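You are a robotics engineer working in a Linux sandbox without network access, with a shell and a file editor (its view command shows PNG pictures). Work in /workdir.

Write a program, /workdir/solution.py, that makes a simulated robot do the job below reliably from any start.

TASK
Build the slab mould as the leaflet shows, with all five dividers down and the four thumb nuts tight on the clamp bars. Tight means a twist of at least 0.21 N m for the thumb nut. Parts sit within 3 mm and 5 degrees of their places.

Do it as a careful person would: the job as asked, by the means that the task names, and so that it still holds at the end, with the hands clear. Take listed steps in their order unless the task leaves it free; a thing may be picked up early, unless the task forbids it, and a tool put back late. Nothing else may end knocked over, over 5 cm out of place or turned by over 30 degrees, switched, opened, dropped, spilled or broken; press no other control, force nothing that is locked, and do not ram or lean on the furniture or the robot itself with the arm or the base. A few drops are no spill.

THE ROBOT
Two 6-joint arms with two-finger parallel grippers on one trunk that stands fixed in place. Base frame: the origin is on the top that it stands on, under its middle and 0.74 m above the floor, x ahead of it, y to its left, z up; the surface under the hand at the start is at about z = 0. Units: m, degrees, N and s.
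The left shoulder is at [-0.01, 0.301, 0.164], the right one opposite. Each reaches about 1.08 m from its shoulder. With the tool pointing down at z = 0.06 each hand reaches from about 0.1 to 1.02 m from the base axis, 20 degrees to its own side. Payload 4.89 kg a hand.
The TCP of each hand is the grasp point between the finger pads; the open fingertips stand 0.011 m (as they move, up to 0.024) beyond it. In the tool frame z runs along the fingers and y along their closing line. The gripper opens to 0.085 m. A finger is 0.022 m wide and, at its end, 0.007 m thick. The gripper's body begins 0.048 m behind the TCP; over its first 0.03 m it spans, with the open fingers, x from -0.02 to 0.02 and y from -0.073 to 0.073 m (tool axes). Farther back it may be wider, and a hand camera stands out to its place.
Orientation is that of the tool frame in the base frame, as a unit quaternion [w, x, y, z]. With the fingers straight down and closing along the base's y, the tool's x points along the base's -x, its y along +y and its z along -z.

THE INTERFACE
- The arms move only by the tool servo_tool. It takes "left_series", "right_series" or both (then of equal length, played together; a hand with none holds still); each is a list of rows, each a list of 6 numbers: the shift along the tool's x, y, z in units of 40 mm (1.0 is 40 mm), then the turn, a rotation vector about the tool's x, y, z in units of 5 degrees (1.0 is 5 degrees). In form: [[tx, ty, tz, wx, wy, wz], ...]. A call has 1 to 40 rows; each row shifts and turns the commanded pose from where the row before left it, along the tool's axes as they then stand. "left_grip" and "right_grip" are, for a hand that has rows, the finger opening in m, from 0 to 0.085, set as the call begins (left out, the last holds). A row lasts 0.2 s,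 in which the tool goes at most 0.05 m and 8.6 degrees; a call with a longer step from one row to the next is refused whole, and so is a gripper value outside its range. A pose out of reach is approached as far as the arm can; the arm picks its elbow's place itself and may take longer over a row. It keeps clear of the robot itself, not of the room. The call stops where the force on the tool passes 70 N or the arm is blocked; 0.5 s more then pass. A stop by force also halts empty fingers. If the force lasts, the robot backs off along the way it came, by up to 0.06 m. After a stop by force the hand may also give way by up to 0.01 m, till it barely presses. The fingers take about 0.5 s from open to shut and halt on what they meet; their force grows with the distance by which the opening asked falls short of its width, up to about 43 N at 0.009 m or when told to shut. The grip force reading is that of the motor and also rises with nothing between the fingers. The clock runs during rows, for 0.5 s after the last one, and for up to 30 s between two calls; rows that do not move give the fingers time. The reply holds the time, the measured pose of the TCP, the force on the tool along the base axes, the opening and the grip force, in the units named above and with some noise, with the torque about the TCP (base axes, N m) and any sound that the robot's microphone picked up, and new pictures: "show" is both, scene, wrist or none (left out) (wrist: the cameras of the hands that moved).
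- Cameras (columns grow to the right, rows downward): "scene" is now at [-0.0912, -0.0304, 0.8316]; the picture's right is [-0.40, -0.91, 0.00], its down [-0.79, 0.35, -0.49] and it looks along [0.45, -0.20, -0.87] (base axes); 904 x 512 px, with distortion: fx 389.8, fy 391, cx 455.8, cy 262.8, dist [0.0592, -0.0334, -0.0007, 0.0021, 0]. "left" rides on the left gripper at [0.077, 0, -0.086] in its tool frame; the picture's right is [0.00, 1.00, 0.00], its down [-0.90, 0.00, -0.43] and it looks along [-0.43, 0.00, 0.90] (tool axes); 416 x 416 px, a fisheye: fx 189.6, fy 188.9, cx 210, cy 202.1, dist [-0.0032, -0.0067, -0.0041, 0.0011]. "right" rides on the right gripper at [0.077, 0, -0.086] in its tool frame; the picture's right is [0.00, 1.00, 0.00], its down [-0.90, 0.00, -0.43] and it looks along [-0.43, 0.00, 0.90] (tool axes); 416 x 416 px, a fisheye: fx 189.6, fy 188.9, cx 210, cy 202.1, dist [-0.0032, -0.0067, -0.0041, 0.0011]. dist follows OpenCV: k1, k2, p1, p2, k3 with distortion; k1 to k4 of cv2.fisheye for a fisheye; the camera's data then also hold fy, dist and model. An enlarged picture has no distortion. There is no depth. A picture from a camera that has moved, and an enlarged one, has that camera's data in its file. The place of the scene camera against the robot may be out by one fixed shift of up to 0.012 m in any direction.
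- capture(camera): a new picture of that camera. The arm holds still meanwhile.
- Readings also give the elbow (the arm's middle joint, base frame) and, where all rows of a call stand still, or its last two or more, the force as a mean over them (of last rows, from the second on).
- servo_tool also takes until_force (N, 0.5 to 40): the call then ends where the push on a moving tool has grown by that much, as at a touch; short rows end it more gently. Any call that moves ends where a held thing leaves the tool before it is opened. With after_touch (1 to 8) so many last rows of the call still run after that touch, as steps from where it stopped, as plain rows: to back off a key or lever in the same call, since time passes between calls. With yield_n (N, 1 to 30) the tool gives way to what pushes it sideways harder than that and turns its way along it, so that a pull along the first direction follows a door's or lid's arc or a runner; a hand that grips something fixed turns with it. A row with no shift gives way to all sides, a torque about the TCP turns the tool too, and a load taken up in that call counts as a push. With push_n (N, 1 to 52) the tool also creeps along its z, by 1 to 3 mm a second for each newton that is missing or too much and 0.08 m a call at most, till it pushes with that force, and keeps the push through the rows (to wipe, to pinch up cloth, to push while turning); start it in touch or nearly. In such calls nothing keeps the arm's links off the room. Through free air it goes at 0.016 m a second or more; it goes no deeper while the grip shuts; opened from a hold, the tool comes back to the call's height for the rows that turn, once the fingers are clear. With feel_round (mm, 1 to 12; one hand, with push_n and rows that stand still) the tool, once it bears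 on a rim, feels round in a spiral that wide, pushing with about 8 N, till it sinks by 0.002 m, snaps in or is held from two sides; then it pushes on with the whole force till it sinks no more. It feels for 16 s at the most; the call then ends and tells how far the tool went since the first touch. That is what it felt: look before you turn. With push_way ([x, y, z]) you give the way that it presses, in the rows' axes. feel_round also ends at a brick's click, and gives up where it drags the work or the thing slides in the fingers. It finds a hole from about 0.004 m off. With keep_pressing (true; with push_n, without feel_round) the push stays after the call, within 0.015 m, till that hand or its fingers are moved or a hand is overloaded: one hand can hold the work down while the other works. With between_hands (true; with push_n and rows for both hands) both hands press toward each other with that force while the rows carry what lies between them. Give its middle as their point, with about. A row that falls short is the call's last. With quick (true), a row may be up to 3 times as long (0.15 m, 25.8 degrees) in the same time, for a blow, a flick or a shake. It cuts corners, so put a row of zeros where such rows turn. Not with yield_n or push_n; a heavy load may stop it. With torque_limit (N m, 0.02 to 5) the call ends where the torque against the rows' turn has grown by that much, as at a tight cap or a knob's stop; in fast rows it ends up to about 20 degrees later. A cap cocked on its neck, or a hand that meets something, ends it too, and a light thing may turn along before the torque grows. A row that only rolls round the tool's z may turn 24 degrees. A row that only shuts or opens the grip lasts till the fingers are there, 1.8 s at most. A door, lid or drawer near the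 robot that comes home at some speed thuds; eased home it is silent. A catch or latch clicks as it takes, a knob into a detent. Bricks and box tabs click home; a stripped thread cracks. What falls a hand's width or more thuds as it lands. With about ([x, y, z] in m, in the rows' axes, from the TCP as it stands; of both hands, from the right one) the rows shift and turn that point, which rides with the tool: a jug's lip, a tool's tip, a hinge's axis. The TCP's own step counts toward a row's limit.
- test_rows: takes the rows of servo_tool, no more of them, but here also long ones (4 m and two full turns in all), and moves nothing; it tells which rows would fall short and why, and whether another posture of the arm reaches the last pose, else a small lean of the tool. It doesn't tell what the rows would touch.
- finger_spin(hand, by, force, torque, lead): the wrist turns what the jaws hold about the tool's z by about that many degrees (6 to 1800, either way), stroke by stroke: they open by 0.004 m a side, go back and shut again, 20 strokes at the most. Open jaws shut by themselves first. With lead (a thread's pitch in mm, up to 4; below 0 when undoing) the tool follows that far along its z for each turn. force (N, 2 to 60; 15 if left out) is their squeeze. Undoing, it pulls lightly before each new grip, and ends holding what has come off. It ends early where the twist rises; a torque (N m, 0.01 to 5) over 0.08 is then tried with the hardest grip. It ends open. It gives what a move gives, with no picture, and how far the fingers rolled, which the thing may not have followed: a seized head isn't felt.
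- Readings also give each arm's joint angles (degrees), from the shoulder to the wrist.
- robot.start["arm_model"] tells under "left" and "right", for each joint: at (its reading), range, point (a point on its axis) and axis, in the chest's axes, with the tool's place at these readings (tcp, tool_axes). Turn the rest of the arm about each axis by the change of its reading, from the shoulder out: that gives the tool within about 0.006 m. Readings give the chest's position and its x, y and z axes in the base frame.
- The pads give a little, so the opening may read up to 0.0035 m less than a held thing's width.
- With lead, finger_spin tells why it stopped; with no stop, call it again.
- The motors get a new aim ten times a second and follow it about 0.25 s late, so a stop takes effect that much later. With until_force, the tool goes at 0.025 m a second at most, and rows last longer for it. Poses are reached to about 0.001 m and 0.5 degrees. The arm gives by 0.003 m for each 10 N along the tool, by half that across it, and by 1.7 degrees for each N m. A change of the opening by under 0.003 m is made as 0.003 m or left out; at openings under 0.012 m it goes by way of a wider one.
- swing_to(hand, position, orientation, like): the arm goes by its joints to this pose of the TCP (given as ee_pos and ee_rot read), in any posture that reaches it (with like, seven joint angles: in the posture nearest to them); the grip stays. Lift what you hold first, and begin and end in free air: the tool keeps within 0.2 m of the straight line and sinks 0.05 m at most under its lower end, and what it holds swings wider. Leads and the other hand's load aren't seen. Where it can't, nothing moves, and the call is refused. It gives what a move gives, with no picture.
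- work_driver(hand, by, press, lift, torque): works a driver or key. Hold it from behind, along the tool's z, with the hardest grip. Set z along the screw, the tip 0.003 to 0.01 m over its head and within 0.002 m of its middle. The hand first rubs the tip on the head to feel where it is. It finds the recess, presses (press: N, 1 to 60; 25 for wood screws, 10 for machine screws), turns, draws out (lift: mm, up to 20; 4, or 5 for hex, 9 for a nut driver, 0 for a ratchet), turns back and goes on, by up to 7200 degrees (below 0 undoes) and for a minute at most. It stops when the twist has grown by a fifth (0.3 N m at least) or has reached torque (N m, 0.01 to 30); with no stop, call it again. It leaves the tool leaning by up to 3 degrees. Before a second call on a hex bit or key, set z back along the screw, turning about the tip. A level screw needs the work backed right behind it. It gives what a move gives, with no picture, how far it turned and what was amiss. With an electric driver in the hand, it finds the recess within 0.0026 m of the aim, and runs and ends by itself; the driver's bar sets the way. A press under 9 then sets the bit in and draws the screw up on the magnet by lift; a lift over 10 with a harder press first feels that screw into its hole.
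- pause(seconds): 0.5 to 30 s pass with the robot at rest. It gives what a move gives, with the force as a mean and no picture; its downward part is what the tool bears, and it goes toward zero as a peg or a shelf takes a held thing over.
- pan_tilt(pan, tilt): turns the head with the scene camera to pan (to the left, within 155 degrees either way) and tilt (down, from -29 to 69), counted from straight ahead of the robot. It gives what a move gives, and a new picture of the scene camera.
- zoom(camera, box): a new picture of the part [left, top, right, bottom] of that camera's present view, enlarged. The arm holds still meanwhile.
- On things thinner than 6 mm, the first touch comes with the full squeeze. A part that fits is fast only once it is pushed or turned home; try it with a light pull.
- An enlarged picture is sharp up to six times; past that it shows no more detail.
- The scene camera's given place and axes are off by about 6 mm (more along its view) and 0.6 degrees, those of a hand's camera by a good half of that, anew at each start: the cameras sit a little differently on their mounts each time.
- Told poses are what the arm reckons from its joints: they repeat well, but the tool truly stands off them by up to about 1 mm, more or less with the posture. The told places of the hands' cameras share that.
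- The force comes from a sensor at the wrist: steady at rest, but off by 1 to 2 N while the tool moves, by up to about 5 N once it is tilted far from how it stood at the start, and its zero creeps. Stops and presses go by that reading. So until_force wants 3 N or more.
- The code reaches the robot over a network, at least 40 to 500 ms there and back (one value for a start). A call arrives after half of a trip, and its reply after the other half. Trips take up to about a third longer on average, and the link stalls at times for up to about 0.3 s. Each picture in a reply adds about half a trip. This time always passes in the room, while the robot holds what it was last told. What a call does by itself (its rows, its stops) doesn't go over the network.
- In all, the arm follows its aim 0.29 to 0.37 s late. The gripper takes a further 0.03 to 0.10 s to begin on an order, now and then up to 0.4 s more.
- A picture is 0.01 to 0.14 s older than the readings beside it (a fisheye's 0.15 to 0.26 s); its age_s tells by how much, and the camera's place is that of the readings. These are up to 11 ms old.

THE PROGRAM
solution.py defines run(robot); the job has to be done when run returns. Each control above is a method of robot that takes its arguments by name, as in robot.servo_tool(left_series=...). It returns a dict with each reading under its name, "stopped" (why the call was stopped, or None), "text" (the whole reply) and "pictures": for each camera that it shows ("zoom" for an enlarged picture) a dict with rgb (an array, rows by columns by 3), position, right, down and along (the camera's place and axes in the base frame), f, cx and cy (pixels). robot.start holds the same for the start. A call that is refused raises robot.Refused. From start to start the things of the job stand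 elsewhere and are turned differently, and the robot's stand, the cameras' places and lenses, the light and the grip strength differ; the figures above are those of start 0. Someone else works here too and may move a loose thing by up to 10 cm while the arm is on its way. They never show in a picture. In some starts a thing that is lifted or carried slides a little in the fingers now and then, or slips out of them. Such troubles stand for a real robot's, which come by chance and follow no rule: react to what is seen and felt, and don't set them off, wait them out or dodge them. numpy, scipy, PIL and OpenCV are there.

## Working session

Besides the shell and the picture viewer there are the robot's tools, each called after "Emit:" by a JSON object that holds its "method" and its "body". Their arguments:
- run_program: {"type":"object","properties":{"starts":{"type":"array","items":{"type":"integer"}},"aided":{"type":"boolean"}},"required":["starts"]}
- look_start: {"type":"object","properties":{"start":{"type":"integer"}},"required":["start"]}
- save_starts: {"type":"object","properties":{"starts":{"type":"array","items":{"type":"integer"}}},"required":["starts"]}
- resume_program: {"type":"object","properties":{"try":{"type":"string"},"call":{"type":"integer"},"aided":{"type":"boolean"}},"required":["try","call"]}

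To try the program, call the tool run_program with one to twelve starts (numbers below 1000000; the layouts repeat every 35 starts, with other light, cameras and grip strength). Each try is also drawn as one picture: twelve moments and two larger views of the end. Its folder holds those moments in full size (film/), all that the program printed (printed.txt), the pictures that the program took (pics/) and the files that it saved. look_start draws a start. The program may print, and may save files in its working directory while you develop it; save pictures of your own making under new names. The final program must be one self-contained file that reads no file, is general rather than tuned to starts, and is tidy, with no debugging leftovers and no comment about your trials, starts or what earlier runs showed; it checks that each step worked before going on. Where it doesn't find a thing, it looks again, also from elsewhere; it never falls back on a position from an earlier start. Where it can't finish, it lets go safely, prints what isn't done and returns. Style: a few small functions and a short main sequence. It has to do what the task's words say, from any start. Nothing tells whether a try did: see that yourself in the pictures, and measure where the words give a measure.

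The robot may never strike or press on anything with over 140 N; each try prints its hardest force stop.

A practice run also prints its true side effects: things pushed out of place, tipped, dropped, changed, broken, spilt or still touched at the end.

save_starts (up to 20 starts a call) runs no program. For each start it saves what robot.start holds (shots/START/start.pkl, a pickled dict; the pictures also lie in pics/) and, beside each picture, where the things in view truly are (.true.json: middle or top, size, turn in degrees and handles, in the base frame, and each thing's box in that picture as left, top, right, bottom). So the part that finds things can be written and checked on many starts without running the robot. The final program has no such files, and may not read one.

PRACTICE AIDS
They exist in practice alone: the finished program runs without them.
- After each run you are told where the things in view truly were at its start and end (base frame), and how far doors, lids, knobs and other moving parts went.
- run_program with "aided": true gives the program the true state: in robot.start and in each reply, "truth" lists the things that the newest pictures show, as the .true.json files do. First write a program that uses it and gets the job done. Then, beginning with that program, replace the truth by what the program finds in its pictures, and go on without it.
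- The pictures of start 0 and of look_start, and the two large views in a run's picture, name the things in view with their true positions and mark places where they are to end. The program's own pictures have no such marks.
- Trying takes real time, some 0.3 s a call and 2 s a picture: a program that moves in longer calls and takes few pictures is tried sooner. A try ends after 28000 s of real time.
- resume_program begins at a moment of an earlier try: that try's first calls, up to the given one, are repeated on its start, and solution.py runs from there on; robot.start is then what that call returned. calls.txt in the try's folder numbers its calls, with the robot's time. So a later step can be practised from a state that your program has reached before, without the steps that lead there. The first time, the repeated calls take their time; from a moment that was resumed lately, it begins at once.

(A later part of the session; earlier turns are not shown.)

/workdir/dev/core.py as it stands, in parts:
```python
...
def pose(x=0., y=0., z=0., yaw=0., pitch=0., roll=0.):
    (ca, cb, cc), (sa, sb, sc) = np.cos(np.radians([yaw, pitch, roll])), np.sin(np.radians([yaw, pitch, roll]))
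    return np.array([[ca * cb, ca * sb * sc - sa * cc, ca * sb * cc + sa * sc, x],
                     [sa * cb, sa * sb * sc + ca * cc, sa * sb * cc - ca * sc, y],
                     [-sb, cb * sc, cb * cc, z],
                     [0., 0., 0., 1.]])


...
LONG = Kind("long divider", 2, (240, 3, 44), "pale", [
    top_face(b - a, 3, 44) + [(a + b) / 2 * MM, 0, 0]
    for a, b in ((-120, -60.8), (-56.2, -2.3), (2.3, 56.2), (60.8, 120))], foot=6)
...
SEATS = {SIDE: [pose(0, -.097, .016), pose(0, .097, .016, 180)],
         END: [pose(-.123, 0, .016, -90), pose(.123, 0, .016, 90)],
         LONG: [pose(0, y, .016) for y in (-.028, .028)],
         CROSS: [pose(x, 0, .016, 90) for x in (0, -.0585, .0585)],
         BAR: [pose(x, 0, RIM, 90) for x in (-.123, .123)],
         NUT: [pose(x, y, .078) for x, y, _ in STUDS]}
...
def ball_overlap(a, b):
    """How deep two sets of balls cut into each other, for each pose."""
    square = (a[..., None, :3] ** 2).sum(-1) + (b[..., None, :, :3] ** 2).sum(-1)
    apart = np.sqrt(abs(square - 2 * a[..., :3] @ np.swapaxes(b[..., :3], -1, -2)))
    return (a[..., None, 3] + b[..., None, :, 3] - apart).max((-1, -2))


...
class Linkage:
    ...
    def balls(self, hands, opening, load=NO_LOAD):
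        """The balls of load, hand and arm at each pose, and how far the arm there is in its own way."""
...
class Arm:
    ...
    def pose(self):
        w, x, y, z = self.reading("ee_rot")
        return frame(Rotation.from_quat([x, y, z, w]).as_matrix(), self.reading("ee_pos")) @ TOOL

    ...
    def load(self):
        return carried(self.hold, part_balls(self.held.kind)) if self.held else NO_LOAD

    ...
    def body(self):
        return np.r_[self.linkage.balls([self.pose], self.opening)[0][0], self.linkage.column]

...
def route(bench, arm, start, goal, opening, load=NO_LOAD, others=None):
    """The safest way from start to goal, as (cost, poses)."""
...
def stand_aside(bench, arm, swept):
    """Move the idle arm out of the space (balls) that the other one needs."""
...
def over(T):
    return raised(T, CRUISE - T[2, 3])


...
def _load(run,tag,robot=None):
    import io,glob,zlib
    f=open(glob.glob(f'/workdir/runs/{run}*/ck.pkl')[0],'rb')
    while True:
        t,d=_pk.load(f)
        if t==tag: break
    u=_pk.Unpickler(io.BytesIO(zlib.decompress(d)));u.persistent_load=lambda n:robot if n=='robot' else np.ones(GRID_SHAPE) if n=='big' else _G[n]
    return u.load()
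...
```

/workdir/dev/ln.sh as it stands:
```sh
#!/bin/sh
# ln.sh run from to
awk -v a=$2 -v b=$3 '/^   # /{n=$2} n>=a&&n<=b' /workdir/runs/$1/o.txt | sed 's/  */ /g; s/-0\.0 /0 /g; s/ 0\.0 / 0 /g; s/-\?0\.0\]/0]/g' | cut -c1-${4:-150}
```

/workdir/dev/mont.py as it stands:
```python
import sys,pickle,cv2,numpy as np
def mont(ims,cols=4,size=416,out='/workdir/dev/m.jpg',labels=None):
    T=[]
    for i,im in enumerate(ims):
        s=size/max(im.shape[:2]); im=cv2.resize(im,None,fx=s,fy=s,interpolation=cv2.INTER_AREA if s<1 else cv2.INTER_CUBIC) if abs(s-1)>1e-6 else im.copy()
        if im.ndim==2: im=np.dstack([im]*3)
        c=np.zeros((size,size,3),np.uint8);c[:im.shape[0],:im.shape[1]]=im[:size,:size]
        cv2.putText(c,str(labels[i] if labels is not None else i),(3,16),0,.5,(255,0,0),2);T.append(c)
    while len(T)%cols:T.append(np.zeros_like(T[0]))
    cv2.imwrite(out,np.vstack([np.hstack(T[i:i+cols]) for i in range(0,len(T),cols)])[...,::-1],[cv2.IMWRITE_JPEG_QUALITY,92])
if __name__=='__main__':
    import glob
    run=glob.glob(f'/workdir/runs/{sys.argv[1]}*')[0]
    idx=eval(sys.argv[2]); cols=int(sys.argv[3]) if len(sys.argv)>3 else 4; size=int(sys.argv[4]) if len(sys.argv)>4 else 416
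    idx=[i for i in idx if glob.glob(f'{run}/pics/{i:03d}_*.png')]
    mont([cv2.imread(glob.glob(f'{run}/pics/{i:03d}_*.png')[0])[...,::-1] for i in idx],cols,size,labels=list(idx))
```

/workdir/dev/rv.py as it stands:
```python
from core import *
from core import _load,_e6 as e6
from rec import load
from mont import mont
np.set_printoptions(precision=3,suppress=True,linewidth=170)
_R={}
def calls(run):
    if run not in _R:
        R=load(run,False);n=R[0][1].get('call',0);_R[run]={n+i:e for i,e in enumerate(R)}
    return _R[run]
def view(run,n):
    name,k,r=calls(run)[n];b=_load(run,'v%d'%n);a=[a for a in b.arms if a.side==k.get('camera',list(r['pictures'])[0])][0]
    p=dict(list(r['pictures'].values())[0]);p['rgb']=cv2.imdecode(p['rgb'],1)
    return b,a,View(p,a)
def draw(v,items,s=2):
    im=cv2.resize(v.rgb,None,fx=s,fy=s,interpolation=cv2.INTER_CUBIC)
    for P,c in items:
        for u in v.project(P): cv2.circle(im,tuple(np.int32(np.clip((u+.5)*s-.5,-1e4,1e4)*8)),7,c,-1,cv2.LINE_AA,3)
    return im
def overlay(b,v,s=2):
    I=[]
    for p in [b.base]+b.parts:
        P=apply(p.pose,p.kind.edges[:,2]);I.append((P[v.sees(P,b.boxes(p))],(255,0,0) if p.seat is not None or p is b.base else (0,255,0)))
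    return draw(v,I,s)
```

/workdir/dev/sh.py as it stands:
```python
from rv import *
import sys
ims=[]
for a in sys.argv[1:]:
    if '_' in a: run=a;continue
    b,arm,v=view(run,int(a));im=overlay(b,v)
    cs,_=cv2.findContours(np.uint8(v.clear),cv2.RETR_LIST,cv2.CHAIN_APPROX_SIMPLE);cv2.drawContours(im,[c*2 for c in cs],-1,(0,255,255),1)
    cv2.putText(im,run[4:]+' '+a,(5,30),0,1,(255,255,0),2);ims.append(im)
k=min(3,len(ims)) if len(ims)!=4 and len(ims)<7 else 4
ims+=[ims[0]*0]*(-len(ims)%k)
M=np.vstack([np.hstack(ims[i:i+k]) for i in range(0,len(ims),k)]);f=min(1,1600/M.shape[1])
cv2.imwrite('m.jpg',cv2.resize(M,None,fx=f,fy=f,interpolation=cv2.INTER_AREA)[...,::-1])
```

```bash
cd /workdir; python3 dev/sm.py 025 | cut -c1-260 | head -80; ls runs | tail -20; ls runs/025_start13
```

```text
## 025_start12
  [look_round@0] si@31 si@53 TypeError: can't multiply sequence by non-int of type 'numpy.bool' END t 116.6 cpu 20
## 025_start13
  [look_round@0] si@31 si@52 en@73 en@95 lo@118 lo@142 !151 the right arm has no free way; lo@152 [square_up@152] !195 a long divider does not go down; lo@196 [square_up@196] !205 the fingers did not close on a long divider; lo@206 !210 a long divider is not w
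## 025_start2
  [look_round@0] si@31 si@55 en@76 en@101 lo@122 !154 a long divider does not go down; lo@155 [square_up@155] lo@178 
 cr@199 cr@222 cr@245 !277 a cross divider does not go down; cr@278 [square_up@278] 
 cl@303 cl@327 th@359 END t 752.0 cpu 31
## 025_start5
  [look_round@0] si@33 si@56 TypeError: can't multiply sequence by non-int of type 'numpy.bool' END t 114.7 cpu 23
## 025_start8
  [look_round@0] !20 the right arm has no free way; !20 the right arm has no free way; !20 the right arm has no free way; !20 the right arm has no free way; !20 the right arm has no free way; !20 the right arm has no free way; 
 si@33 si@57 TypeError: can't multiply sequence by non-int of type 'numpy.bool' END t 112.6 cpu 23
013_start6
014_start22
015_start7
016_start7
017_start7
018_start7
019_start7
020_start7
021_start7
022_start7
023_start7
024_start11
024_start12
024_start2
024_start4
025_start12
025_start13
025_start2
025_start5
025_start8
calls.txt
ck.pkl
film
film.png
o.txt
pics
printed.txt
rec.pkl
solution.py
```

```bash
cd /workdir; dev/ln.sh 025_start13 141 212 170
```

```text
 # 141 t254 R 1 grip=0.06 [256.9 -58.6 147.8 | 88.7 -0.1 -0.2] F -0.2 0 -0.1 M 0.01 -0.02 -0.02 w60.8 
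 # 142 t255 R 1 LOOK [256.9 -58.6 147.7 | 88.7 -0.1 -0.2] F -0.09 0.19 -0.1 M -0.02 -0.01 -0.01 w60.8 
 mould 0.97 [284.3 -58.7 0 | -91.0 0 0] s0(-0.3 -0.6 0.0) s1(-0.1 0.3 0.1) l0(0.1 0.5 0.1) e1(0.6 1.0 -0.2) e0(0 0.4 -0.5)
===== long divider call 142 t 255.1 cpu 25
> inspect grip 0.6 right long divider[277.6 -281.5 6.0 | 6.9 0 0] hand[0.0 0 47.0 | 0 0.0 0] o17
 # 143 t259 R 13 grip=0.06 [277.7 -280.7 137.8 | 6.9 0 -0.1] F -0.2 0 0.8 M 0.02 -0.04 -0.02 w60.8 
 # 144 t260 R 1 LOOK [277.7 -280.6 137.9 | 7.0 0 -0.1] F -0.19 0.14 0.72 M -0.02 0 -0.01 w60.8 
 confirm cross divider[284.2 -379.5 6.0 | 7.0 0 0] 1.00
 confirm cross divider[275.5 -314.2 6.0 | 6.9 0 0] 0.94
 confirm cross divider[280.4 -347.1 6.0 | 6.9 0 0] 1.00
 confirm long divider[271.4 -281.6 6.0 | 6.8 0 0] 0.94
> take grip 1.1 right long divider[271.4 -281.6 6.0 | 6.8 0 0] hand[29.0 0 47.0 | 0 0.0 0] o17
 # 145 t262 R 3 [300.7 -277.1 138.0 | 7.0 0.1 -0.1] F -0.4 0.3 0.8 M -0.04 -0.06 -0.01 w60.8 
 # 146 t264 R 2 grip=0.017 [300.5 -277.2 93.0 | 7.0 -0.1 -0.1] F -0.3 0.2 0.8 M -0.03 -0.05 -0.01 w16.8 
 # 147 t267 R 1 until_force=6 [300.8 -277.1 53.2 | 7.0 0 -0.1] F 0.1 0.1 0.9 M 0 0.02 -0.02 w16.8 
 # 148 t268 R 1 LOOK [300.8 -277.1 53.3 | 7.0 0 -0.1] F 0.04 0.01 0.89 M 0.03 -0.03 -0.02 w16.8 
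 confirm long divider[271.2 -281.5 6.0 | 6.9 0 0] 0.92
 # 149 t269 R 1 grip=0.0 [300.8 -277.2 53.3 | 7.0 -0.1 -0.2] F 0.1 -0.28 0.92 M -0.01 0 -0.02 w2.8 
 # 150 t270 R 1 LOOK [300.8 -277.2 53.3 | 7.0 -0.1 -0.2] F 0.11 -0.47 0.85 M -0.01 0 -0.03 w2.8 
 # 151 t274 R 2 until_force=12 [300.5 -277.3 138.1 | 7.0 -0.1 -0.1] F -0.2 -0.2 -0.3 M 0.05 -0.03 -0.01 w2.8 
> build_in plan 1.5 slot1 turn180 grip 1.1 right long divider[271.2 -281.5 6.0 | 6.9 0 0] hand[29.0 0 47.0 | 0 0.0 0] o17
!! TROUBLE the right arm has no free way
> back_off
 # 152 t276 R 1 until_force=15 [300.2 -277.4 172.2 | 7.0 -0.1 -0.1] F 0 0.0 -0.3 M 0.01 -0.03 -0.02 w2.8 
===== long divider call 152 t 276.4 cpu 27
> square_up grip 1.1 right long divider[271.2 -281.5 6.0 | 6.9 0 0] hand[29.0 0 47.0 | 0 0.0 0] o17
 # 153 t279 L 6 [59.6 118.8 619.0 | -70.2 0 0.2] F 0.5 0.2 -0.2 M -0.04 0.11 -0.01 w60.8 
 # 154 t282 R 14 [167.1 173.2 172.1 | 51.8 -0.2 0.2] F 0.1 0 0.1 M 0.01 0 0.0 w2.8 
 # 155 t283 R 2 [167.6 173.2 96.9 | 51.8 -0.1 0.1] F 0 0.0 0.3 M 0.03 0.01 0.01 w2.8 
 # 156 t286 R 2 until_force=8 [167.8 173.7 47.3 | 51.8 -0.1 0.1] F 0.2 0.4 2.1 M -0.01 0.02 0.01 w2.8 STOP touch 
 # 157 t287 R 1 LOOK [167.7 173.6 47.3 | 51.8 -0.1 0.1] F -0.05 0.19 1.36 M -0.06 0.02 0.01 w2.8 
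 # 158 t288 R 1 LOOK [167.7 173.6 47.3 | 51.8 -0.1 0.1] F -0.07 0.18 1.19 M -0.13 0.09 0.01 w2.8 
 hold [27.7 0.4 -47.3 | 0.3 0 0] 0.54
 # 159 t290 R 1 grip=0.012 [167.7 173.6 47.2 | 51.8 -0.1 0.1] F -0.03 0.16 0.84 M -0.03 -0.01 0.01 w12.0 
 # 160 t293 R 2 until_force=10 [201.9 218.7 46.9 | 52.3 -0.1 0.1] F -0.3 -0.1 0.2 M 0.04 -0.05 -0.02 w12.0 
 # 161 t294 R 1 grip=0.0 [201.9 218.8 47.0 | 52.3 -0.1 0.1] F -0.45 -0.12 0.45 M 0.04 -0.11 -0.02 w2.8 
 # 162 t295 R 1 LOOK [201.9 218.8 47.0 | 52.3 -0.1 0.1] F -0.45 -0.19 0.56 M -0.13 0.07 -0.02 w2.8 
 # 163 t299 R 2 until_force=12 [201.8 218.8 132.3 | 52.3 -0.1 0.1] F 0.3 0.2 0.1 M 0.02 0.04 -0.01 w2.8 
> build_in plan 1.5 slot1 turn180 grip 1.1 right long divider[184.4 195.8 0.1 | 52.2 -0.1 0.1] hand[29.0 0 47.0 | 0 0.0 0] o17
 # 164 t302 R 9 [312.7 -29.8 172.1 | 89.0 0 -0.2] F -0.1 0.6 0 M -0.07 0 0.01 w2.8 
 # 165 t303 R 1 [272.9 -28.7 151.2 | 89.0 0 -0.2] F 0.3 -0.1 0.1 M 0.06 0.06 -0.01 w2.8 
 # 166 t304 R 1 LOOK [272.7 -28.7 150.9 | 89.0 0 -0.2] F 0.24 -0.32 0.05 M 0.09 0.05 0 w2.8 
 hold [-25.1 0.4 -47.0 | 0.4 0 0] 0.69
 mould 0.93 [284.3 -58.8 0 | -91.0 0 0] s0(-0.5 -0.6 0.0) s1(0.1 0.3 0.2) l0(0.1 0.4 0.1) e1(0.6 0.8 -0.3) e0(-0.4 0.7 -0.5)
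 err [5.1 40.9 32.9 | 0.5 -0.1 0]
 # 167 t305 R 2 [313.4 -34.9 118.0 | 88.7 -0.1 -0.1] F -0.6 0.2 0.2 M -0.01 -0.06 0 w2.8 
 # 168 t306 R 1 LOOK [313.2 -34.9 118.1 | 88.7 -0.2 -0.2] F -0.54 0.14 0.37 M 0.04 -0.03 0 w2.8 
 hold [-28.3 0.3 -47.0 | 0.3 0 0] 0.75
 err [-3.6 0.3 0 | -0.1 -0.1 -0.1]
 # 169 t307 R 1 [313.7 -30.7 117.9 | 88.5 0 -0.2] F -0.2 0.2 0 M 0.02 -0.02 -0.02 w2.8 
 # 170 t308 R 1 LOOK [313.8 -30.6 118.1 | 88.7 -0.1 -0.2] F -0.28 0.01 0.04 M 0.05 -0.05 -0.02 w2.8 
 hold [-28.0 0.3 -47.0 | 0.3 0 0] 0.71
 err [1.0 -0.2 0 | -0.1 -0.1 -0.1]
 # 171 t309 R 1 [313.8 -31.4 117.9 | 88.7 -0.1 -0.2] F 0 0.2 0 M 0 0.01 -0.01 w2.8 
 # 172 t310 R 1 LOOK [313.8 -31.4 117.8 | 88.7 -0.1 -0.1] F -0.16 0.12 0.05 M 0.03 -0.04 -0.01 w2.8 
 hold [-28.1 0.3 -47.0 | 0.3 0 0] 0.74
 # 173 t311 R 1 until_force=6 [313.9 -31.8 109.9 | 88.5 0.6 -0.2] F 0.3 0.1 2.9 M -0.26 0.06 -0.01 w2.8 
 # 174 t312 R 1 LOOK [313.8 -31.9 109.7 | 88.7 0.5 -0.2] F 0.05 0.18 2.78 M -0.24 0.05 0 w2.8 
 # 175 t317 R 20 [314.4 -32.0 108.0 | 88.8 0.2 -0.2] F 0.3 -0.1 0.8 M -0.06 0 0.04 w2.8 
 # 176 t318 R 1 until_force=6 [314.5 -32.0 107.9 | 88.7 0.3 -0.2] F 0.3 0.2 1.6 M -0.13 0.02 0.02 w2.8 
 # 177 t319 R 1 LOOK [314.5 -32.0 107.9 | 88.7 0.2 -0.2] F 0.13 -0.04 1.26 M -0.08 -0.01 0.01 w2.8 
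 # 178 t324 R 20 [314.1 -31.4 106.7 | 88.7 0.2 -0.2] F 0.1 0.2 1.1 M -0.12 -0.03 0.04 w2.8 
 # 179 t325 R 1 until_force=6 [313.9 -31.5 107.8 | 88.7 -0.1 -0.1] F 0 -0.2 -0.1 M 0.07 0.02 -0.01 w2.8 
 # 180 t326 R 1 LOOK [314.0 -31.5 107.9 | 88.7 -0.1 -0.2] F 0 -0.32 0.04 M 0.09 0.02 0 w2.8 
 # 181 t328 R 2 until_force=7 [314.1 -32.0 70.3 | 88.7 0.6 -0.1] F 0.2 -0.1 1.5 M 0.07 0.03 0.01 w2.8 STOP touch 
 # 182 t329 R 1 LOOK [314.2 -32.0 70.7 | 88.7 0.3 -0.2] F 0 0.07 1.54 M -0.16 0.02 0 w2.8 
 # 183 t334 R 20 [315.0 -31.0 70.3 | 88.5 0.2 -0.3] F 1.0 -0.7 5.9 M -0.11 -0.01 0 w2.8 
 # 184 t335 R 1 until_force=7 [314.9 -31.0 70.3 | 88.7 0.1 -0.1] F -0.1 -0.1 1.8 M -0.01 0 0.0 w2.8 STOP touch 
 # 185 t336 R 1 LOOK [313.6 -31.9 70.3 | 88.7 0.1 -0.2] F 0.04 0.31 0.94 M -0.04 -0.04 0.01 w2.8 
 # 186 t341 R 20 [314.5 -31.0 70.3 | 88.7 -0.1 -0.4] F 1.1 0.7 5.2 M -0.05 -0.09 0.04 w2.8 
 # 187 t342 R 1 until_force=12 [314.7 -30.9 70.3 | 88.7 0 -0.2] F 0.5 0.2 1.7 M 0.03 0.02 0.02 w2.8 STOP touch 
 # 188 t343 R 1 LOOK [314.6 -30.9 70.4 | 88.7 0 -0.2] F 0.17 0.07 1.43 M 0 0.01 0.01 w2.8 
 # 189 t348 R 20 [314.7 -31.0 70.3 | 88.7 0 -0.3] F 0.8 1.3 5.5 M -0.08 -0.05 0.02 w2.8 
 # 190 t349 R 1 until_force=18 [314.8 -30.9 70.2 | 88.5 -0.1 -0.2] F 0.3 0.3 1.8 M 0.1 0 -0.01 w2.8 STOP touch 
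 # 191 t350 R 1 LOOK [313.6 -30.9 70.1 | 88.5 -0.1 -0.2] F 0.21 -0.03 1.14 M 0.07 0 -0.01 w2.8 
 # 192 t355 R 20 [314.6 -31.1 70.1 | 88.7 -0.1 -0.2] F 0.8 0.8 5.1 M 0.03 -0.07 0.03 w2.8 
 # 193 t357 R 1 until_force=25 [314.9 -30.8 70.0 | 88.7 -0.1 -0.2] F 0.2 0.2 2.3 M 0.05 0.02 0.01 w3.2 STOP touch 
 # 194 t358 R 1 LOOK [313.8 -31.6 70.0 | 88.7 0 -0.2] F 0.23 0.11 1.22 M 0.06 -0.01 0.03 w3.2 
 # 195 t362 R 20 [314.8 -31.3 70.0 | 88.7 -0.1 -0.2] F 1.5 1.1 5.4 M -0.02 0.02 0.04 w3.2 
!! TROUBLE a long divider does not go down
> back_off
 # 196 t367 R 3 until_force=15 [313.8 -31.6 169.4 | 88.5 -0.1 -0.2] F 0.3 0 -0.5 M 0.05 0.06 0 w3.2 
===== long divider call 196 t 367.3 cpu 28
> square_up grip 1.1 right long divider[313.0 -59.4 70.7 | 89.0 -0.1 -0.1] hand[29.0 0 47.0 | 0 0.0 0] o17
 # 197 t371 R 14 [329.2 149.4 171.5 | -1.4 -0.1 0.2] F -0.1 -0.5 0.2 M 0.09 -0.04 -0.01 w3.2 
 # 198 t372 R 2 [329.3 149.9 96.8 | -1.4 -0.1 0] F 0 0.0 0.1 M 0.03 0 0.0 w3.2 
 # 199 t375 R 2 until_force=8 [329.4 149.9 54.0 | -1.4 -0.1 0] F 0 0.0 1.2 M 0.06 -0.01 0.01 w3.2 STOP touch 
 # 200 t376 R 1 LOOK [329.4 149.9 54.0 | -1.4 -0.1 0] F -0.08 -0.01 0.89 M 0.03 -0.03 0.02 w3.2 
 # 201 t377 R 1 LOOK [329.4 149.9 54.0 | -1.4 -0.1 0] F -0.05 -0.15 0.78 M 0.03 -0.01 0 w3.2 
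 hold [100.2 0.5 -53.4 | -0.2 0.8 0] 1.00
 # 202 t378 R 1 grip=0.012 [329.4 149.9 54.0 | -1.4 -0.1 0] F -0.04 -0.09 0.64 M 0.04 0.02 0.01 w12.0 
 # 203 t384 R 3 until_force=10 [459.7 147.9 47.8 | -1.4 0.5 0.1] F -0.4 0.2 0.4 M -0.02 -0.06 -0.01 w12.0 
 # 204 t386 R 1 grip=0.0 [459.8 147.8 47.6 | -1.4 0.9 0.1] F -0.52 0.13 0.25 M -0.02 -0.1 0 w0.0 
 # 205 t387 R 1 grip=0.017 [459.8 147.8 47.6 | -1.4 0.9 0.1] F -0.5 0.1 0.22 M -0.01 -0.07 0 w16.8 
!! TROUBLE the fingers did not close on a long divider
> back_off
 # 206 t392 R 3 until_force=15 [459.1 147.7 149.4 | -1.4 1.0 0.1] F -0.1 -0.1 -0.3 M 0.03 -0.01 -0.02 w16.8 
===== long divider call 206 t 391.6 cpu 28
> inspect grip 0.2 right long divider[429.7 148.1 0.7 | -1.6 0.8 0] hand[0.0 0 47.0 | 0 0.0 0] o17
 # 207 t393 R 3 grip=0.06 [430.9 149.1 133.1 | -1.4 0.9 0.1] F 0.1 -0.1 0.8 M 0.04 0.03 0.02 w60.4 
 # 208 t394 R 1 LOOK [431.1 149.0 133.1 | -1.4 1.0 0.1] F -0.05 -0.17 0.77 M 0.03 -0.02 0.02 w60.4 
 # 209 t396 R 4 grip=0.085 [433.0 148.8 267.6 | -1.4 0.9 0.2] F -0.1 0.1 0 M 0 -0.01 0 w85.2 
 # 210 t397 R 1 LOOK [433.2 148.9 267.3 | -1.4 1.0 0.1] F -0.05 -0.1 0.06 M 0.02 -0.02 0.01 w85.2 
!! TROUBLE a long divider is not where it was seen
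> back_off
===== long divider call 210 t 397.2 cpu 29
> look_round
 # 211 t400 L 9 grip=0.085 [60.4 119.6 379.6 | -0.1 0.1 0] F 0.3 0.3 0.3 M -0.07 0.07 0.02 w85.2 
 # 212 t401 L 1 LOOK [60.4 119.8 379.7 | -0.2 0 0] F 0.28 0.12 0.19 M -0.05 0.09 0.02 w85.2 
```

```bash
cd /workdir; dev/ln.sh 025_start2 121 178 160
```

```text
 # 121 t266 R 1 grip=0.06 [316.3 -171.8 155.5 | 4.7 0.5 0] F 0.6 -0.3 -1.0 M 0.04 0.08 0 w60.1 
 # 122 t268 R 1 LOOK [316.3 -171.7 155.7 | 4.7 0.5 0] F 0.63 -0.17 -1.01 M 0.02 0.08 -0.01 w60.1 
 mould 0.96 [303.9 -48.1 0 | -85.2 0 0] s0(0.4 0.3 0.1) s1(-0.5 0.9 0.2) e1(0.1 0.2 0.1) e0(0.4 0 -0.4)
===== long divider call 122 t 267.6 cpu 22
> inspect grip 0.5 right long divider[315.0 -250.4 6.0 | 3.1 0 0] hand[0.0 0 47.0 | 0 0.0 0] o17
 # 123 t270 R 3 grip=0.06 [315.2 -250.5 138.6 | 3.2 0.1 0.2] F 0.1 0.3 0.1 M -0.05 0.02 0.03 w60.1 
 # 124 t271 R 1 LOOK [315.1 -250.5 138.4 | 3.2 0.1 0.2] F 0.32 0.47 0.22 M -0.07 0.04 0.03 w60.1 
 confirm long divider[313.6 -287.9 6.0 | 3.3 0 0] 0.84
 confirm cross divider[323.9 -353.6 6.0 | 3.4 0 0] 1.00
 confirm cross divider[325.4 -386.4 6.0 | 3.4 0 0] 1.00
 confirm cross divider[321.6 -320.7 6.0 | 3.3 0 0] 1.00
 confirm long divider[316.8 -254.4 6.0 | 3.3 0 0] 0.93
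> take grip 0.5 right long divider[316.8 -254.4 6.0 | 3.3 0 0] hand[0.0 0 47.0 | 0 0.0 0] o17
 # 125 t273 R 2 grip=0.017 [317.2 -254.9 93.2 | 3.2 0.1 0.2] F 0.6 0 0.5 M -0.01 0.08 0 w16.9 
 # 126 t276 R 1 until_force=6 [317.2 -254.6 53.7 | 3.2 0.1 0.2] F 0.3 -0.4 0.3 M 0.05 0.04 0.01 w16.9 
 # 127 t277 R 1 LOOK [317.2 -254.6 53.7 | 3.2 0.1 0.2] F 0.27 -0.25 0.23 M 0.03 0.04 0 w16.9 
 confirm long divider[317.0 -254.4 6.0 | 3.2 0 0] 0.96
 # 128 t279 R 1 grip=0.0 [317.2 -254.6 53.7 | 3.2 0.1 0.2] F 0.34 -0.18 0.31 M 0.01 0.05 0 w2.9 
 # 129 t280 R 1 LOOK [317.2 -254.6 53.7 | 3.2 0.1 0.2] F 0.34 -0.13 0.19 M -0.02 0.05 0 w2.9 
 # 130 t285 R 2 until_force=12 [317.2 -254.8 137.9 | 3.2 0.1 0.2] F 0.1 0.1 -1.3 M -0.01 0.01 0.01 w2.9 
> build_in plan 0.7 slot1 turn180 grip 0.5 right long divider[317.0 -254.4 6.0 | 3.2 0 0] hand[0.0 0 47.0 | 0 0.0 0] o17
 # 131 t288 R 13 [331.5 -45.9 172.7 | 94.8 0.2 0] F -0.2 -0.3 -0.4 M 0.05 -0.04 0.01 w2.9 
 # 132 t290 R 1 [292.2 -49.5 151.5 | 94.8 0.2 0] F 0.5 0.1 -0.7 M -0.02 0.08 0 w2.9 
 # 133 t291 R 1 LOOK [292.0 -49.5 151.6 | 94.6 0.2 0] F 0.6 0.28 -0.76 M -0.05 0.06 0 w2.9 
 hold [1.7 0.7 -47.7 | 0.1 0 0] 0.70
 mould 0.96 [304.1 -47.9 0 | -85.1 0 0] s0(0.6 0.2 0.0) s1(-0.5 0.8 0.2) e1(0.1 0.1 0.1) e0(0.4 0 -0.4)
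 err [1.2 40.7 32.9 | -0.2 0 0]
 # 134 t292 R 2 [332.0 -46.9 119.1 | 94.6 0.2 0.1] F -0.2 -0.2 0.6 M -0.02 -0.03 -0.01 w2.9 
 # 135 t294 R 1 LOOK [331.9 -46.8 119.1 | 94.8 0.2 0] F 0.03 -0.27 0.78 M -0.06 -0.02 0 w2.9 
 hold [1.5 0.8 -47.7 | 0.2 0 0] 0.69
 err [0.1 0.8 0.4 | -0.1 0.1 0]
 # 136 t295 R 1 [332.9 -47.2 119.3 | 94.8 0.1 0.1] F -0.2 0.1 0.1 M -0.02 -0.04 0 w2.9 
 # 137 t296 R 1 LOOK [333.0 -47.2 119.4 | 94.8 0.2 0] F -0.15 0.03 -0.01 M -0.03 -0.03 0 w2.9 
 hold [1.5 0.8 -47.7 | 0.2 0 0] 0.69
 err [-0.2 -0.3 0.7 | 0 0 0]
 # 138 t298 R 1 until_force=6 [332.8 -47.1 109.2 | 94.8 0.2 0] F 0.5 0 0.0 M 0 0.06 0.02 w2.9 
 # 139 t299 R 1 LOOK [332.9 -47.1 109.2 | 94.8 0.2 0] F 0.47 -0.07 -0.02 M 0.02 0.05 0.01 w2.9 
 # 140 t302 R 2 until_force=7 [333.4 -46.9 69.9 | 94.8 0.2 0] F 0 0.3 1.0 M 0.02 -0.06 0 w2.9 STOP touch 
 # 141 t304 R 1 LOOK [333.2 -46.9 69.9 | 94.8 0.2 0] F -0.23 0.24 0.35 M 0 -0.05 0.01 w2.9 
 # 142 t309 R 20 [333.8 -46.9 69.8 | 94.8 0.1 -0.2] F 1.4 0.6 4.7 M 0.04 -0.03 0.01 w2.9 
 # 143 t310 R 1 until_force=7 [333.9 -46.9 69.9 | 94.8 0.2 0] F 0.6 -0.3 1.2 M 0.05 0 0.01 w2.9 STOP touch 
 # 144 t311 R 1 LOOK [333.0 -46.7 69.8 | 94.7 0.2 0] F 0.46 -0.31 0.15 M 0.06 0.04 0 w2.9 
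 # 145 t316 R 20 [333.9 -46.9 69.3 | 94.8 0.1 -0.2] F 1.5 0.9 4.4 M -0.02 -0.03 0.01 w2.9 
 # 146 t318 R 1 until_force=12 [334.0 -46.8 69.3 | 94.8 0.2 0] F 1.0 0 0.9 M 0.01 0.04 0 w2.9 STOP touch 
 # 147 t319 R 1 LOOK [333.1 -46.4 69.6 | 94.6 0.2 0] F 0.72 0.03 -0.12 M -0.05 0.09 0.02 w2.9 
 # 148 t324 R 20 [334.2 -46.9 69.3 | 94.8 0.1 -0.1] F 1.6 -1.3 5.1 M 0.01 0.05 -0.01 w2.9 
 # 149 t326 R 1 until_force=18 [334.2 -46.9 69.3 | 94.8 0.1 -0.2] F 1.1 0.5 1.3 M -0.07 0.11 0 w2.9 STOP touch 
 # 150 t327 R 1 LOOK [332.8 -47.6 69.4 | 94.8 0.1 -0.2] F 0.72 0.02 0.03 M 0.05 0.08 0 w2.9 
 # 151 t332 R 20 [334.1 -46.6 69.5 | 94.8 0.1 -0.4] F 1.3 -1.3 4.6 M 0.04 0.02 0 w2.9 
 # 152 t334 R 1 until_force=25 [333.8 -46.1 69.5 | 94.8 0.1 -0.6] F 0.8 -0.2 0.9 M 0.01 0.01 0 w2.9 STOP touch 
 # 153 t335 R 1 LOOK [333.1 -47.3 69.6 | 94.8 0 0] F 0.48 -0.04 0.26 M -0.06 0.02 0.01 w2.9 
 # 154 t340 R 20 [334.2 -46.9 69.4 | 94.6 0 -0.2] F 1.2 -0.7 5.1 M -0.05 -0.06 -0.01 w2.9 
!! TROUBLE a long divider does not go down
> back_off
 # 155 t346 R 3 until_force=15 [332.4 -47.5 170.2 | 94.8 -0.2 0] F 0.3 0.2 -1.0 M -0.03 0.04 -0.01 w2.9 
===== long divider call 155 t 345.5 cpu 22
> square_up grip 0.5 right long divider[332.1 -45.7 71.7 | 94.9 0 0] hand[0.0 0 47.0 | 0 0.0 0] o17
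 # 156 t350 R 14 [349.8 149.5 171.5 | 4.9 0.2 0.2] F 0.3 -0.2 -0.2 M 0.02 0.03 -0.01 w2.9 
 # 157 t351 R 2 [349.8 149.3 96.8 | 5.0 0.2 0.2] F 0.2 -0.3 0.2 M 0.05 0.03 0.02 w2.9 
 # 158 t354 R 2 until_force=8 [349.9 149.6 53.3 | 5.0 0.2 0.2] F 0 0.2 0.8 M 0.05 -0.08 0.02 w2.9 STOP touch 
 # 159 t355 R 1 LOOK [349.9 149.5 53.4 | 5.0 0.2 0.2] F -0.03 -0.23 0.34 M 0 -0.04 0 w2.9 
 # 160 t357 R 1 LOOK [349.9 149.5 53.3 | 5.0 0.2 0.2] F -0.06 -0.21 0.22 M 0 0.06 0.02 w2.9 
 hold [1.8 0.9 -53.4 | 0.2 0 0] 0.68
 # 161 t358 R 1 grip=0.012 [349.9 149.5 53.3 | 5.0 0.2 0.2] F -0.07 -0.18 0.09 M 0.03 -0.04 -0.01 w12.0 
 # 162 t360 R 1 until_force=10 [351.4 150.3 47.1 | 5.0 0.2 0.2] F 0 0.1 0.2 M -0.02 -0.03 0.01 w12.0 
 # 163 t361 R 1 grip=0.0 [351.3 150.2 47.1 | 5.3 0.2 0.2] F -0.08 0.12 0.46 M -0.02 -0.05 0.01 w2.9 
 # 164 t362 R 1 LOOK [351.3 150.2 47.1 | 5.3 0.2 0.2] F -0.07 0.13 0.43 M -0.04 -0.04 0.01 w2.9 
 # 165 t367 R 2 until_force=12 [351.5 149.9 131.7 | 5.3 0.2 0.2] F 0.3 0.2 -0.8 M -0.02 0.04 0 w2.9 
> build_in plan 0.7 slot1 turn180 grip 0.5 right long divider[351.5 150.7 -0.1 | 5.2 0.1 0.2] hand[0.0 0 47.0 | 0 0.0 0] o17
 # 166 t371 R 14 [331.8 -45.7 172.3 | 94.9 0 -0.2] F 0.4 0.5 -0.7 M -0.07 0.05 0 w2.9 
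 # 167 t372 R 1 [292.0 -49.6 150.7 | 94.9 0 -0.3] F 0.4 0 -0.8 M -0.02 0.06 0.02 w2.9 
 # 168 t373 R 1 LOOK [292.0 -49.6 150.8 | 94.9 0 -0.2] F 0.36 0.05 -0.66 M -0.02 0.02 0.01 w2.9 
 hold [1.0 0.7 -47.0 | 0.1 0 0] 0.73
 mould 0.96 [303.8 -48.3 0 | -85.1 0 0] s0(0.6 0.2 0.0) s1(-0.4 0.7 0.2) e1(0.5 -0.1 0.1) e0(0.4 0 -0.4)
 err [1.0 40.4 32.8 | -0.1 -0.2 -0.3]
 # 169 t375 R 2 [332.4 -47.0 118.1 | 94.9 0 0] F -0.5 0.3 -0.2 M -0.05 -0.07 0.01 w2.9 
 # 170 t376 R 1 LOOK [332.3 -47.0 118.1 | 94.9 0 0] F -0.39 0.33 -0.21 M -0.06 -0.07 0.01 w2.9 
 hold [0.8 0.8 -47.0 | 0.2 0 0] 0.75
 err [-0.3 0.3 0.1 | -0.1 -0.1 0]
 # 171 t378 R 1 until_force=6 [332.6 -46.8 109.2 | 94.9 0 0] F 0.2 0.5 0.4 M -0.07 0.02 0.01 w2.9 
 # 172 t379 R 1 LOOK [332.7 -46.8 109.2 | 94.9 0 0] F -0.03 0.31 0.23 M -0.05 0 0.01 w2.9 
 # 173 t382 R 2 until_force=7 [332.6 -46.3 63.4 | 94.9 0.2 0] F 0.1 0 1.1 M 0.06 -0.02 0 w2.9 STOP touch 
 # 174 t384 R 1 LOOK [332.5 -46.3 63.4 | 94.9 0.2 0] F -0.04 -0.25 0.62 M -0.01 0 0.0 w2.9 
 # 175 t385 R 1 grip=0.017 [332.5 -46.3 63.4 | 94.9 0.2 0] F 0 -0.26 0.44 M 0.05 -0.03 0 w16.9 
 # 176 t386 R 1 [332.4 -46.5 107.5 | 94.9 0.2 0] F -0.2 0.3 -0.5 M -0.05 -0.02 -0.01 w16.9 
 # 177 t388 R 1 grip=0.06 [331.9 -46.4 148.4 | 94.9 0.1 0.1] F 0.4 -0.3 -0.3 M 0.04 0.04 0 w60.1 
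 # 178 t390 R 1 LOOK [331.9 -46.4 148.4 | 94.9 0.1 0.1] F 0.32 -0.12 -0.34 M 0.03 0.04 0 w60.1 
 mould 0.94 [303.6 -48.2 0 | -85.1 0 0] s0(0.5 0 -0.0) s1(-0.4 0.4 0.1) l1(-0.3 -0.2 0.1) e1(0.5 -0.1 0.3) e0(0.3 1.3 -0.5)
===== long divider call 178 t 389.5 cpu 23
> inspect grip 0.5 right long divider[313.6 -287.9 6.0 | 3.3 0 0] hand[0.0 0 47.0 | 0 0.0 0] o17
```

```bash
cd /workdir; grep -n "zoom" src/*.py | head; python3 -c "
import json;d=json.load(open('shots/2/pics/000_left.true.json')) if __import__('os').path.exists('shots/2/pics/000_left.true.json') else None
print(type(d)); print(json.dumps(d)[:900])"; ls shots/2 shots/2/pics; cd dev; python3 sh.py 025_start2 129 137 170 025_start13 158 172 186
```

```text
src/30_arm.py:96:    def zoom(self, view, point, half=35):
src/30_arm.py:98:        reply = self.robot.zoom(camera=self.side, box=[u - half, v - half, u + half, v + half])
src/30_arm.py:99:        return View(reply["pictures"]["zoom"], self)
<class 'dict'>
{"time_s": 0.0, "things": [{"name": "slab mould base", "centre": [0.306, -0.048, 0.046], "size": [0.3, 0.232, 0.092], "yaw": -86.0, "tilt": 0, "foot_top_z": [0.0, 0.092], "box": [57, 1, 299, 152]}, {"name": "side board", "centre": [0.334, 0.145, 0.025], "size": [0.286, 0.026, 0.05], "yaw": 0.0, "tilt": 0, "foot_top_z": [0.0, 0.05], "box": [255, 10, 348, 173]}, {"name": "end board", "centre": [0.166, 0.272, 0.025], "size": [0.176, 0.012, 0.05], "yaw": -13.0, "tilt": 0, "foot_top_z": [0.0, 0.05], "box": [303, 7, 386, 91]}, {"name": "clamp bar", "centre": [0.607, -0.454, 0.006], "size": [0.226, 0.024, 0.012], "yaw": -11.0, "tilt": 0, "foot_top_z": [0.0, 0.012], "box": [44, 174, 66, 247]}, {"name": "side board", "centre": [0.468, 0.201, 0.025], "size": [0.286, 0.026, 0.05], "yaw": 178.0, "tilt": 0, "foot_top_z":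 [0.0, 0.05], "box": [285, 79, 353, 231]}, {"name": "end board", "centre": [0.262
shots/2:
pics
start.pkl

shots/2/pics:
000_left.json
000_left.png
000_left.true.json
000_right.json
000_right.png
000_right.true.json
000_scene.json
000_scene.png
000_scene.true.jsonTraceback (most recent call last):
  File "/workdir/dev/sh.py", line 6, in <module>
    b,arm,v=view(run,int(a));im=overlay(b,v)
            ~~~~^^^^^^^^^^^^
  File "/workdir/dev/rv.py", line 12, in view
    name,k,r=calls(run)[n];b=_load(run,'v%d'%n);a=[a for a in b.arms if a.side==k.get('camera',list(r['pictures'])[0])][0]
                             ~~~~~^^^^^^^^^^^^^
  File "/workdir/dev/core.py", line 1457, in _load
    t,d=_pk.load(f)
        ~~~~~~~~^^^
EOFError: Ran out of input
```

View /workdir/dev/m.jpg

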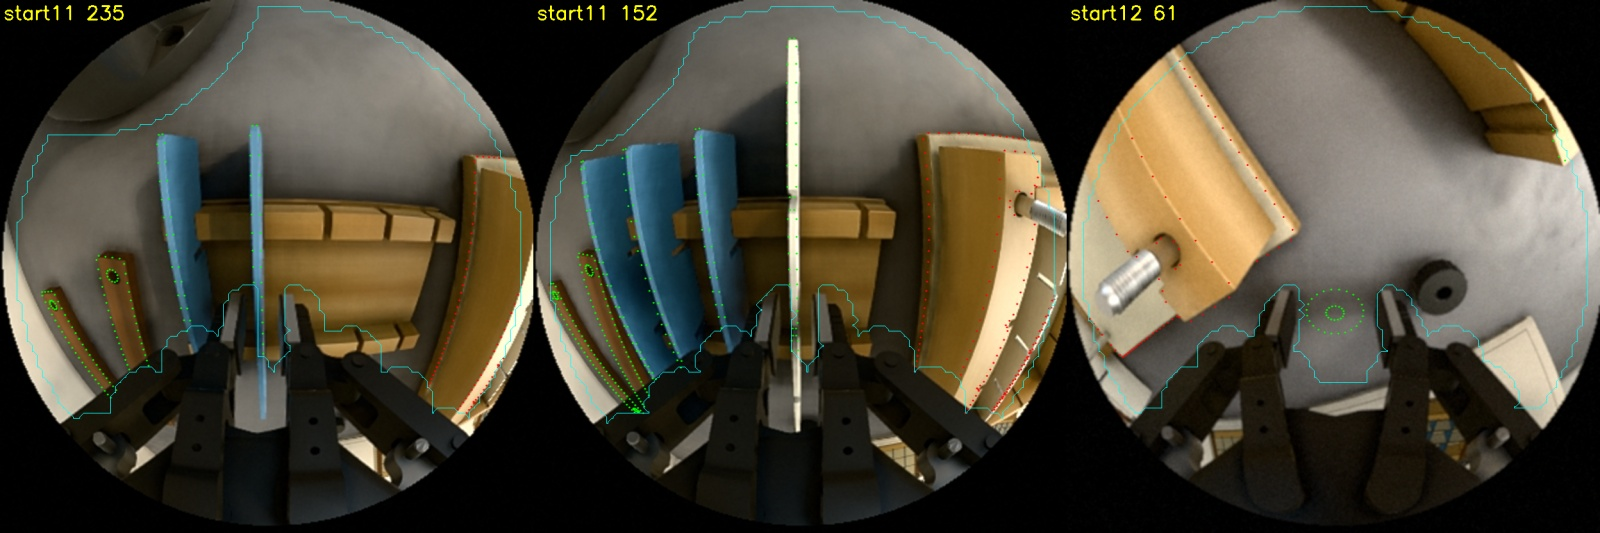

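```bash
cd /workdir; ls -la runs/025_start2 runs/025_start13 | grep pkl; df -h . | tail -1; cat dev/rec.py; python3 - <<'E'
import pickle
for r in ('025_start2','025_start13'):
    f=open(f'/workdir/runs/{r}/ck.pkl','rb');L=[]
    try:
        while 1: L.append(pickle.load(f)[0])
    except Exception as e: print(r,repr(e),len(L),L[-5:],L[50:70])
E
```

```text
-rw-r--r--  1 agent agent 40761678 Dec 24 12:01 ck.pkl
-rw-r--r--  1 agent agent 28799158 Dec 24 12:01 rec.pkl
-rw-r--r--  1 agent agent 37942455 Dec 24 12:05 ck.pkl
-rw-r--r--  1 agent agent 32101974 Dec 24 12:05 rec.pkl
/dev/vda        252G  2.9G   79G   4% /
import pickle,glob,cv2,numpy as np
def load(run,decode=True):
    f=open(glob.glob(f'/workdir/runs/{run}*/rec.pkl')[0],'rb');out=[]
    while True:
        try:e=pickle.load(f)
        except EOFError:break
        if decode and isinstance(e[2],dict):
            for p in (e[2].get('pictures') or {}).values(): p['rgb']=cv2.imdecode(p['rgb'],1)
        out.append(e)
    return out
025_start2 EOFError('Ran out of input') 151 ['v350', 'v353', 'v355', 'v359', 'c359'] ['v116', 'v118', 'v122', 'c122', 'v124', 'v127', 'v129', 'v133', 'v135', 'v137', 'v139', 'v141', 'v144', 'v147', 'v150', 'v153', 'c155', 'v159', 'v160', 'v164']
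025_start13 EOFError('Ran out of input') 138 ['v289', 'v291', 'v293', 'v295', 'v297'] ['v114', 'v118', 'c118', 'v120', 'v123', 'v125', 'v129', 'v131', 'v133', 'v136', 'v138', 'v142', 'c142', 'v144', 'v148', 'v150', 'c152', 'v157', 'v158', 'v162']
```

```bash
cd /workdir/dev; python3 sh.py 025_start2 129 137 170 025_start13 158 172 185
```

```text
(no output)
```

View /workdir/dev/m.jpg

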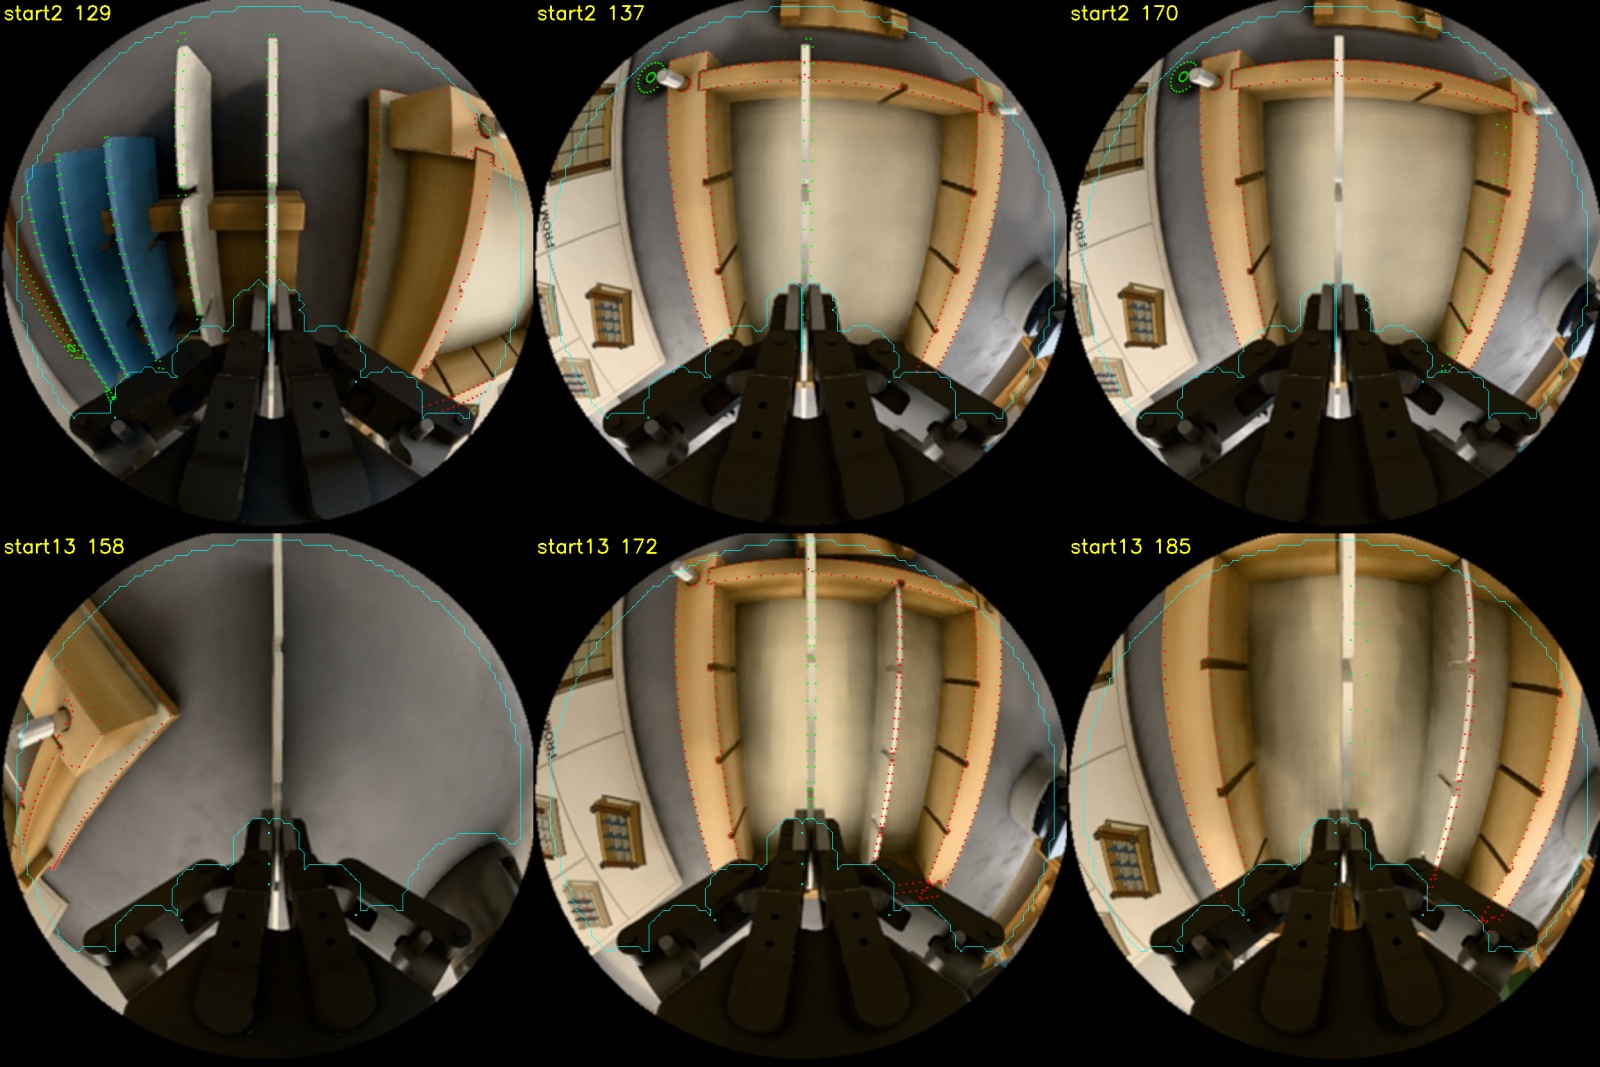

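```bash
cd /workdir; grep -l zoom runs/*/calls.txt; cd dev; python3 - <<'E'
from rv import *
import glob
for d in sorted(glob.glob('/workdir/runs/*/calls.txt')):
    if 'zoom' in open(d).read():
        run=d.split('/')[-2]
        try: R=load(run)
        except Exception as e: print(run,e);continue
        for name,k,r in [e for e in R if e[0]=='zoom'][:2]:
            p=r['pictures']['zoom'];print(run,k,p['rgb'].shape,{a:b for a,b in p.items() if a!='rgb'})
E
python3 - <<'E'
from core import *
from core import _load,_e6 as e6
import core
b=_load('025_start13','c152');L,R=b.arms
print(e6(L.aim),e6(R.aim),e6(R.hold))
seat=SEATS[LONG][1]@pose(yaw=180);goal=b.base.pose@over(seat)@inv(R.hold)
c,way=route(b,R,R.aim,goal,R.opening,R.load);print(c,len(way),[e6(T) for T in way[::4]])
c2,way2=route(b,R,R.aim,goal,R.opening,R.load,L.body());print(c2)
swept=R.linkage.balls(way,R.opening,R.load)[0].reshape(-1,4)
print(ball_overlap(L.body(),swept))
core.travel=lambda a,w,**k:print('travel',e6(w[-1]))
stand_aside(b,L,swept)
E
```

```text
runs/004_start0/calls.txt
runs/005_start0/calls.txt
runs/011_start16/calls.txt
runs/011_start22/calls.txt
runs/011_start25/calls.txt
runs/011_start26/calls.txt
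runs/011_start3/calls.txt
runs/011_start9/calls.txt
runs/014_start22/calls.txt
runs/020_start7/calls.txt
004_start0 list index out of range
005_start0 list index out of range
011_start16 list index out of range
011_start22 list index out of range
011_start25 list index out of range
011_start26 list index out of range
011_start3 list index out of range
011_start9 list index out of range
014_start22 list index out of range
020_start7 {'camera': 'left', 'box': [212, 32, 282, 102]} (416, 416, 3) {'position': array([ 0.386, -0.08 ,  0.242]), 'right': array([ 0.999, -0.041, -0.004]), 'down': array([-0.035, -0.902,  0.429]), 'along': array([-0.021, -0.429, -0.903]), 'f': 510.1, 'cx': 54.2, 'cy': 715.3, 'age_s': 0.219}
020_start7 {'camera': 'left', 'box': [173, 0, 243, 70]} (416, 416, 3) {'position': array([ 0.386, -0.08 ,  0.242]), 'right': array([ 0.999, -0.041, -0.004]), 'down': array([-0.035, -0.902,  0.429]), 'along': array([-0.021, -0.429, -0.903]), 'f': 368.2, 'cx': 215.5, 'cy': 727.2, 'age_s': 0.236}
[8.0 124.7 380.0 | -80.0 0.0 0.0] [300.2 -278.2 172.3 | 6.8 0.0 0.0] [-29.9 0.0 -47.3 | 0.0 0.0 0.0]
1.0033322404933287 13 ['[300.2 -278.2 172.3 | 6.8 0.0 0.0]', '[324.8 -196.2 172.3 | 36.7 0.0 0.0]', '[327.3 -103.1 172.3 | 66.6 0.0 0.0]', '[312.8 -29.3 172.3 | 89.0 0.0 0.0]']
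1.0033322404933287
-0.2146462839959547
```

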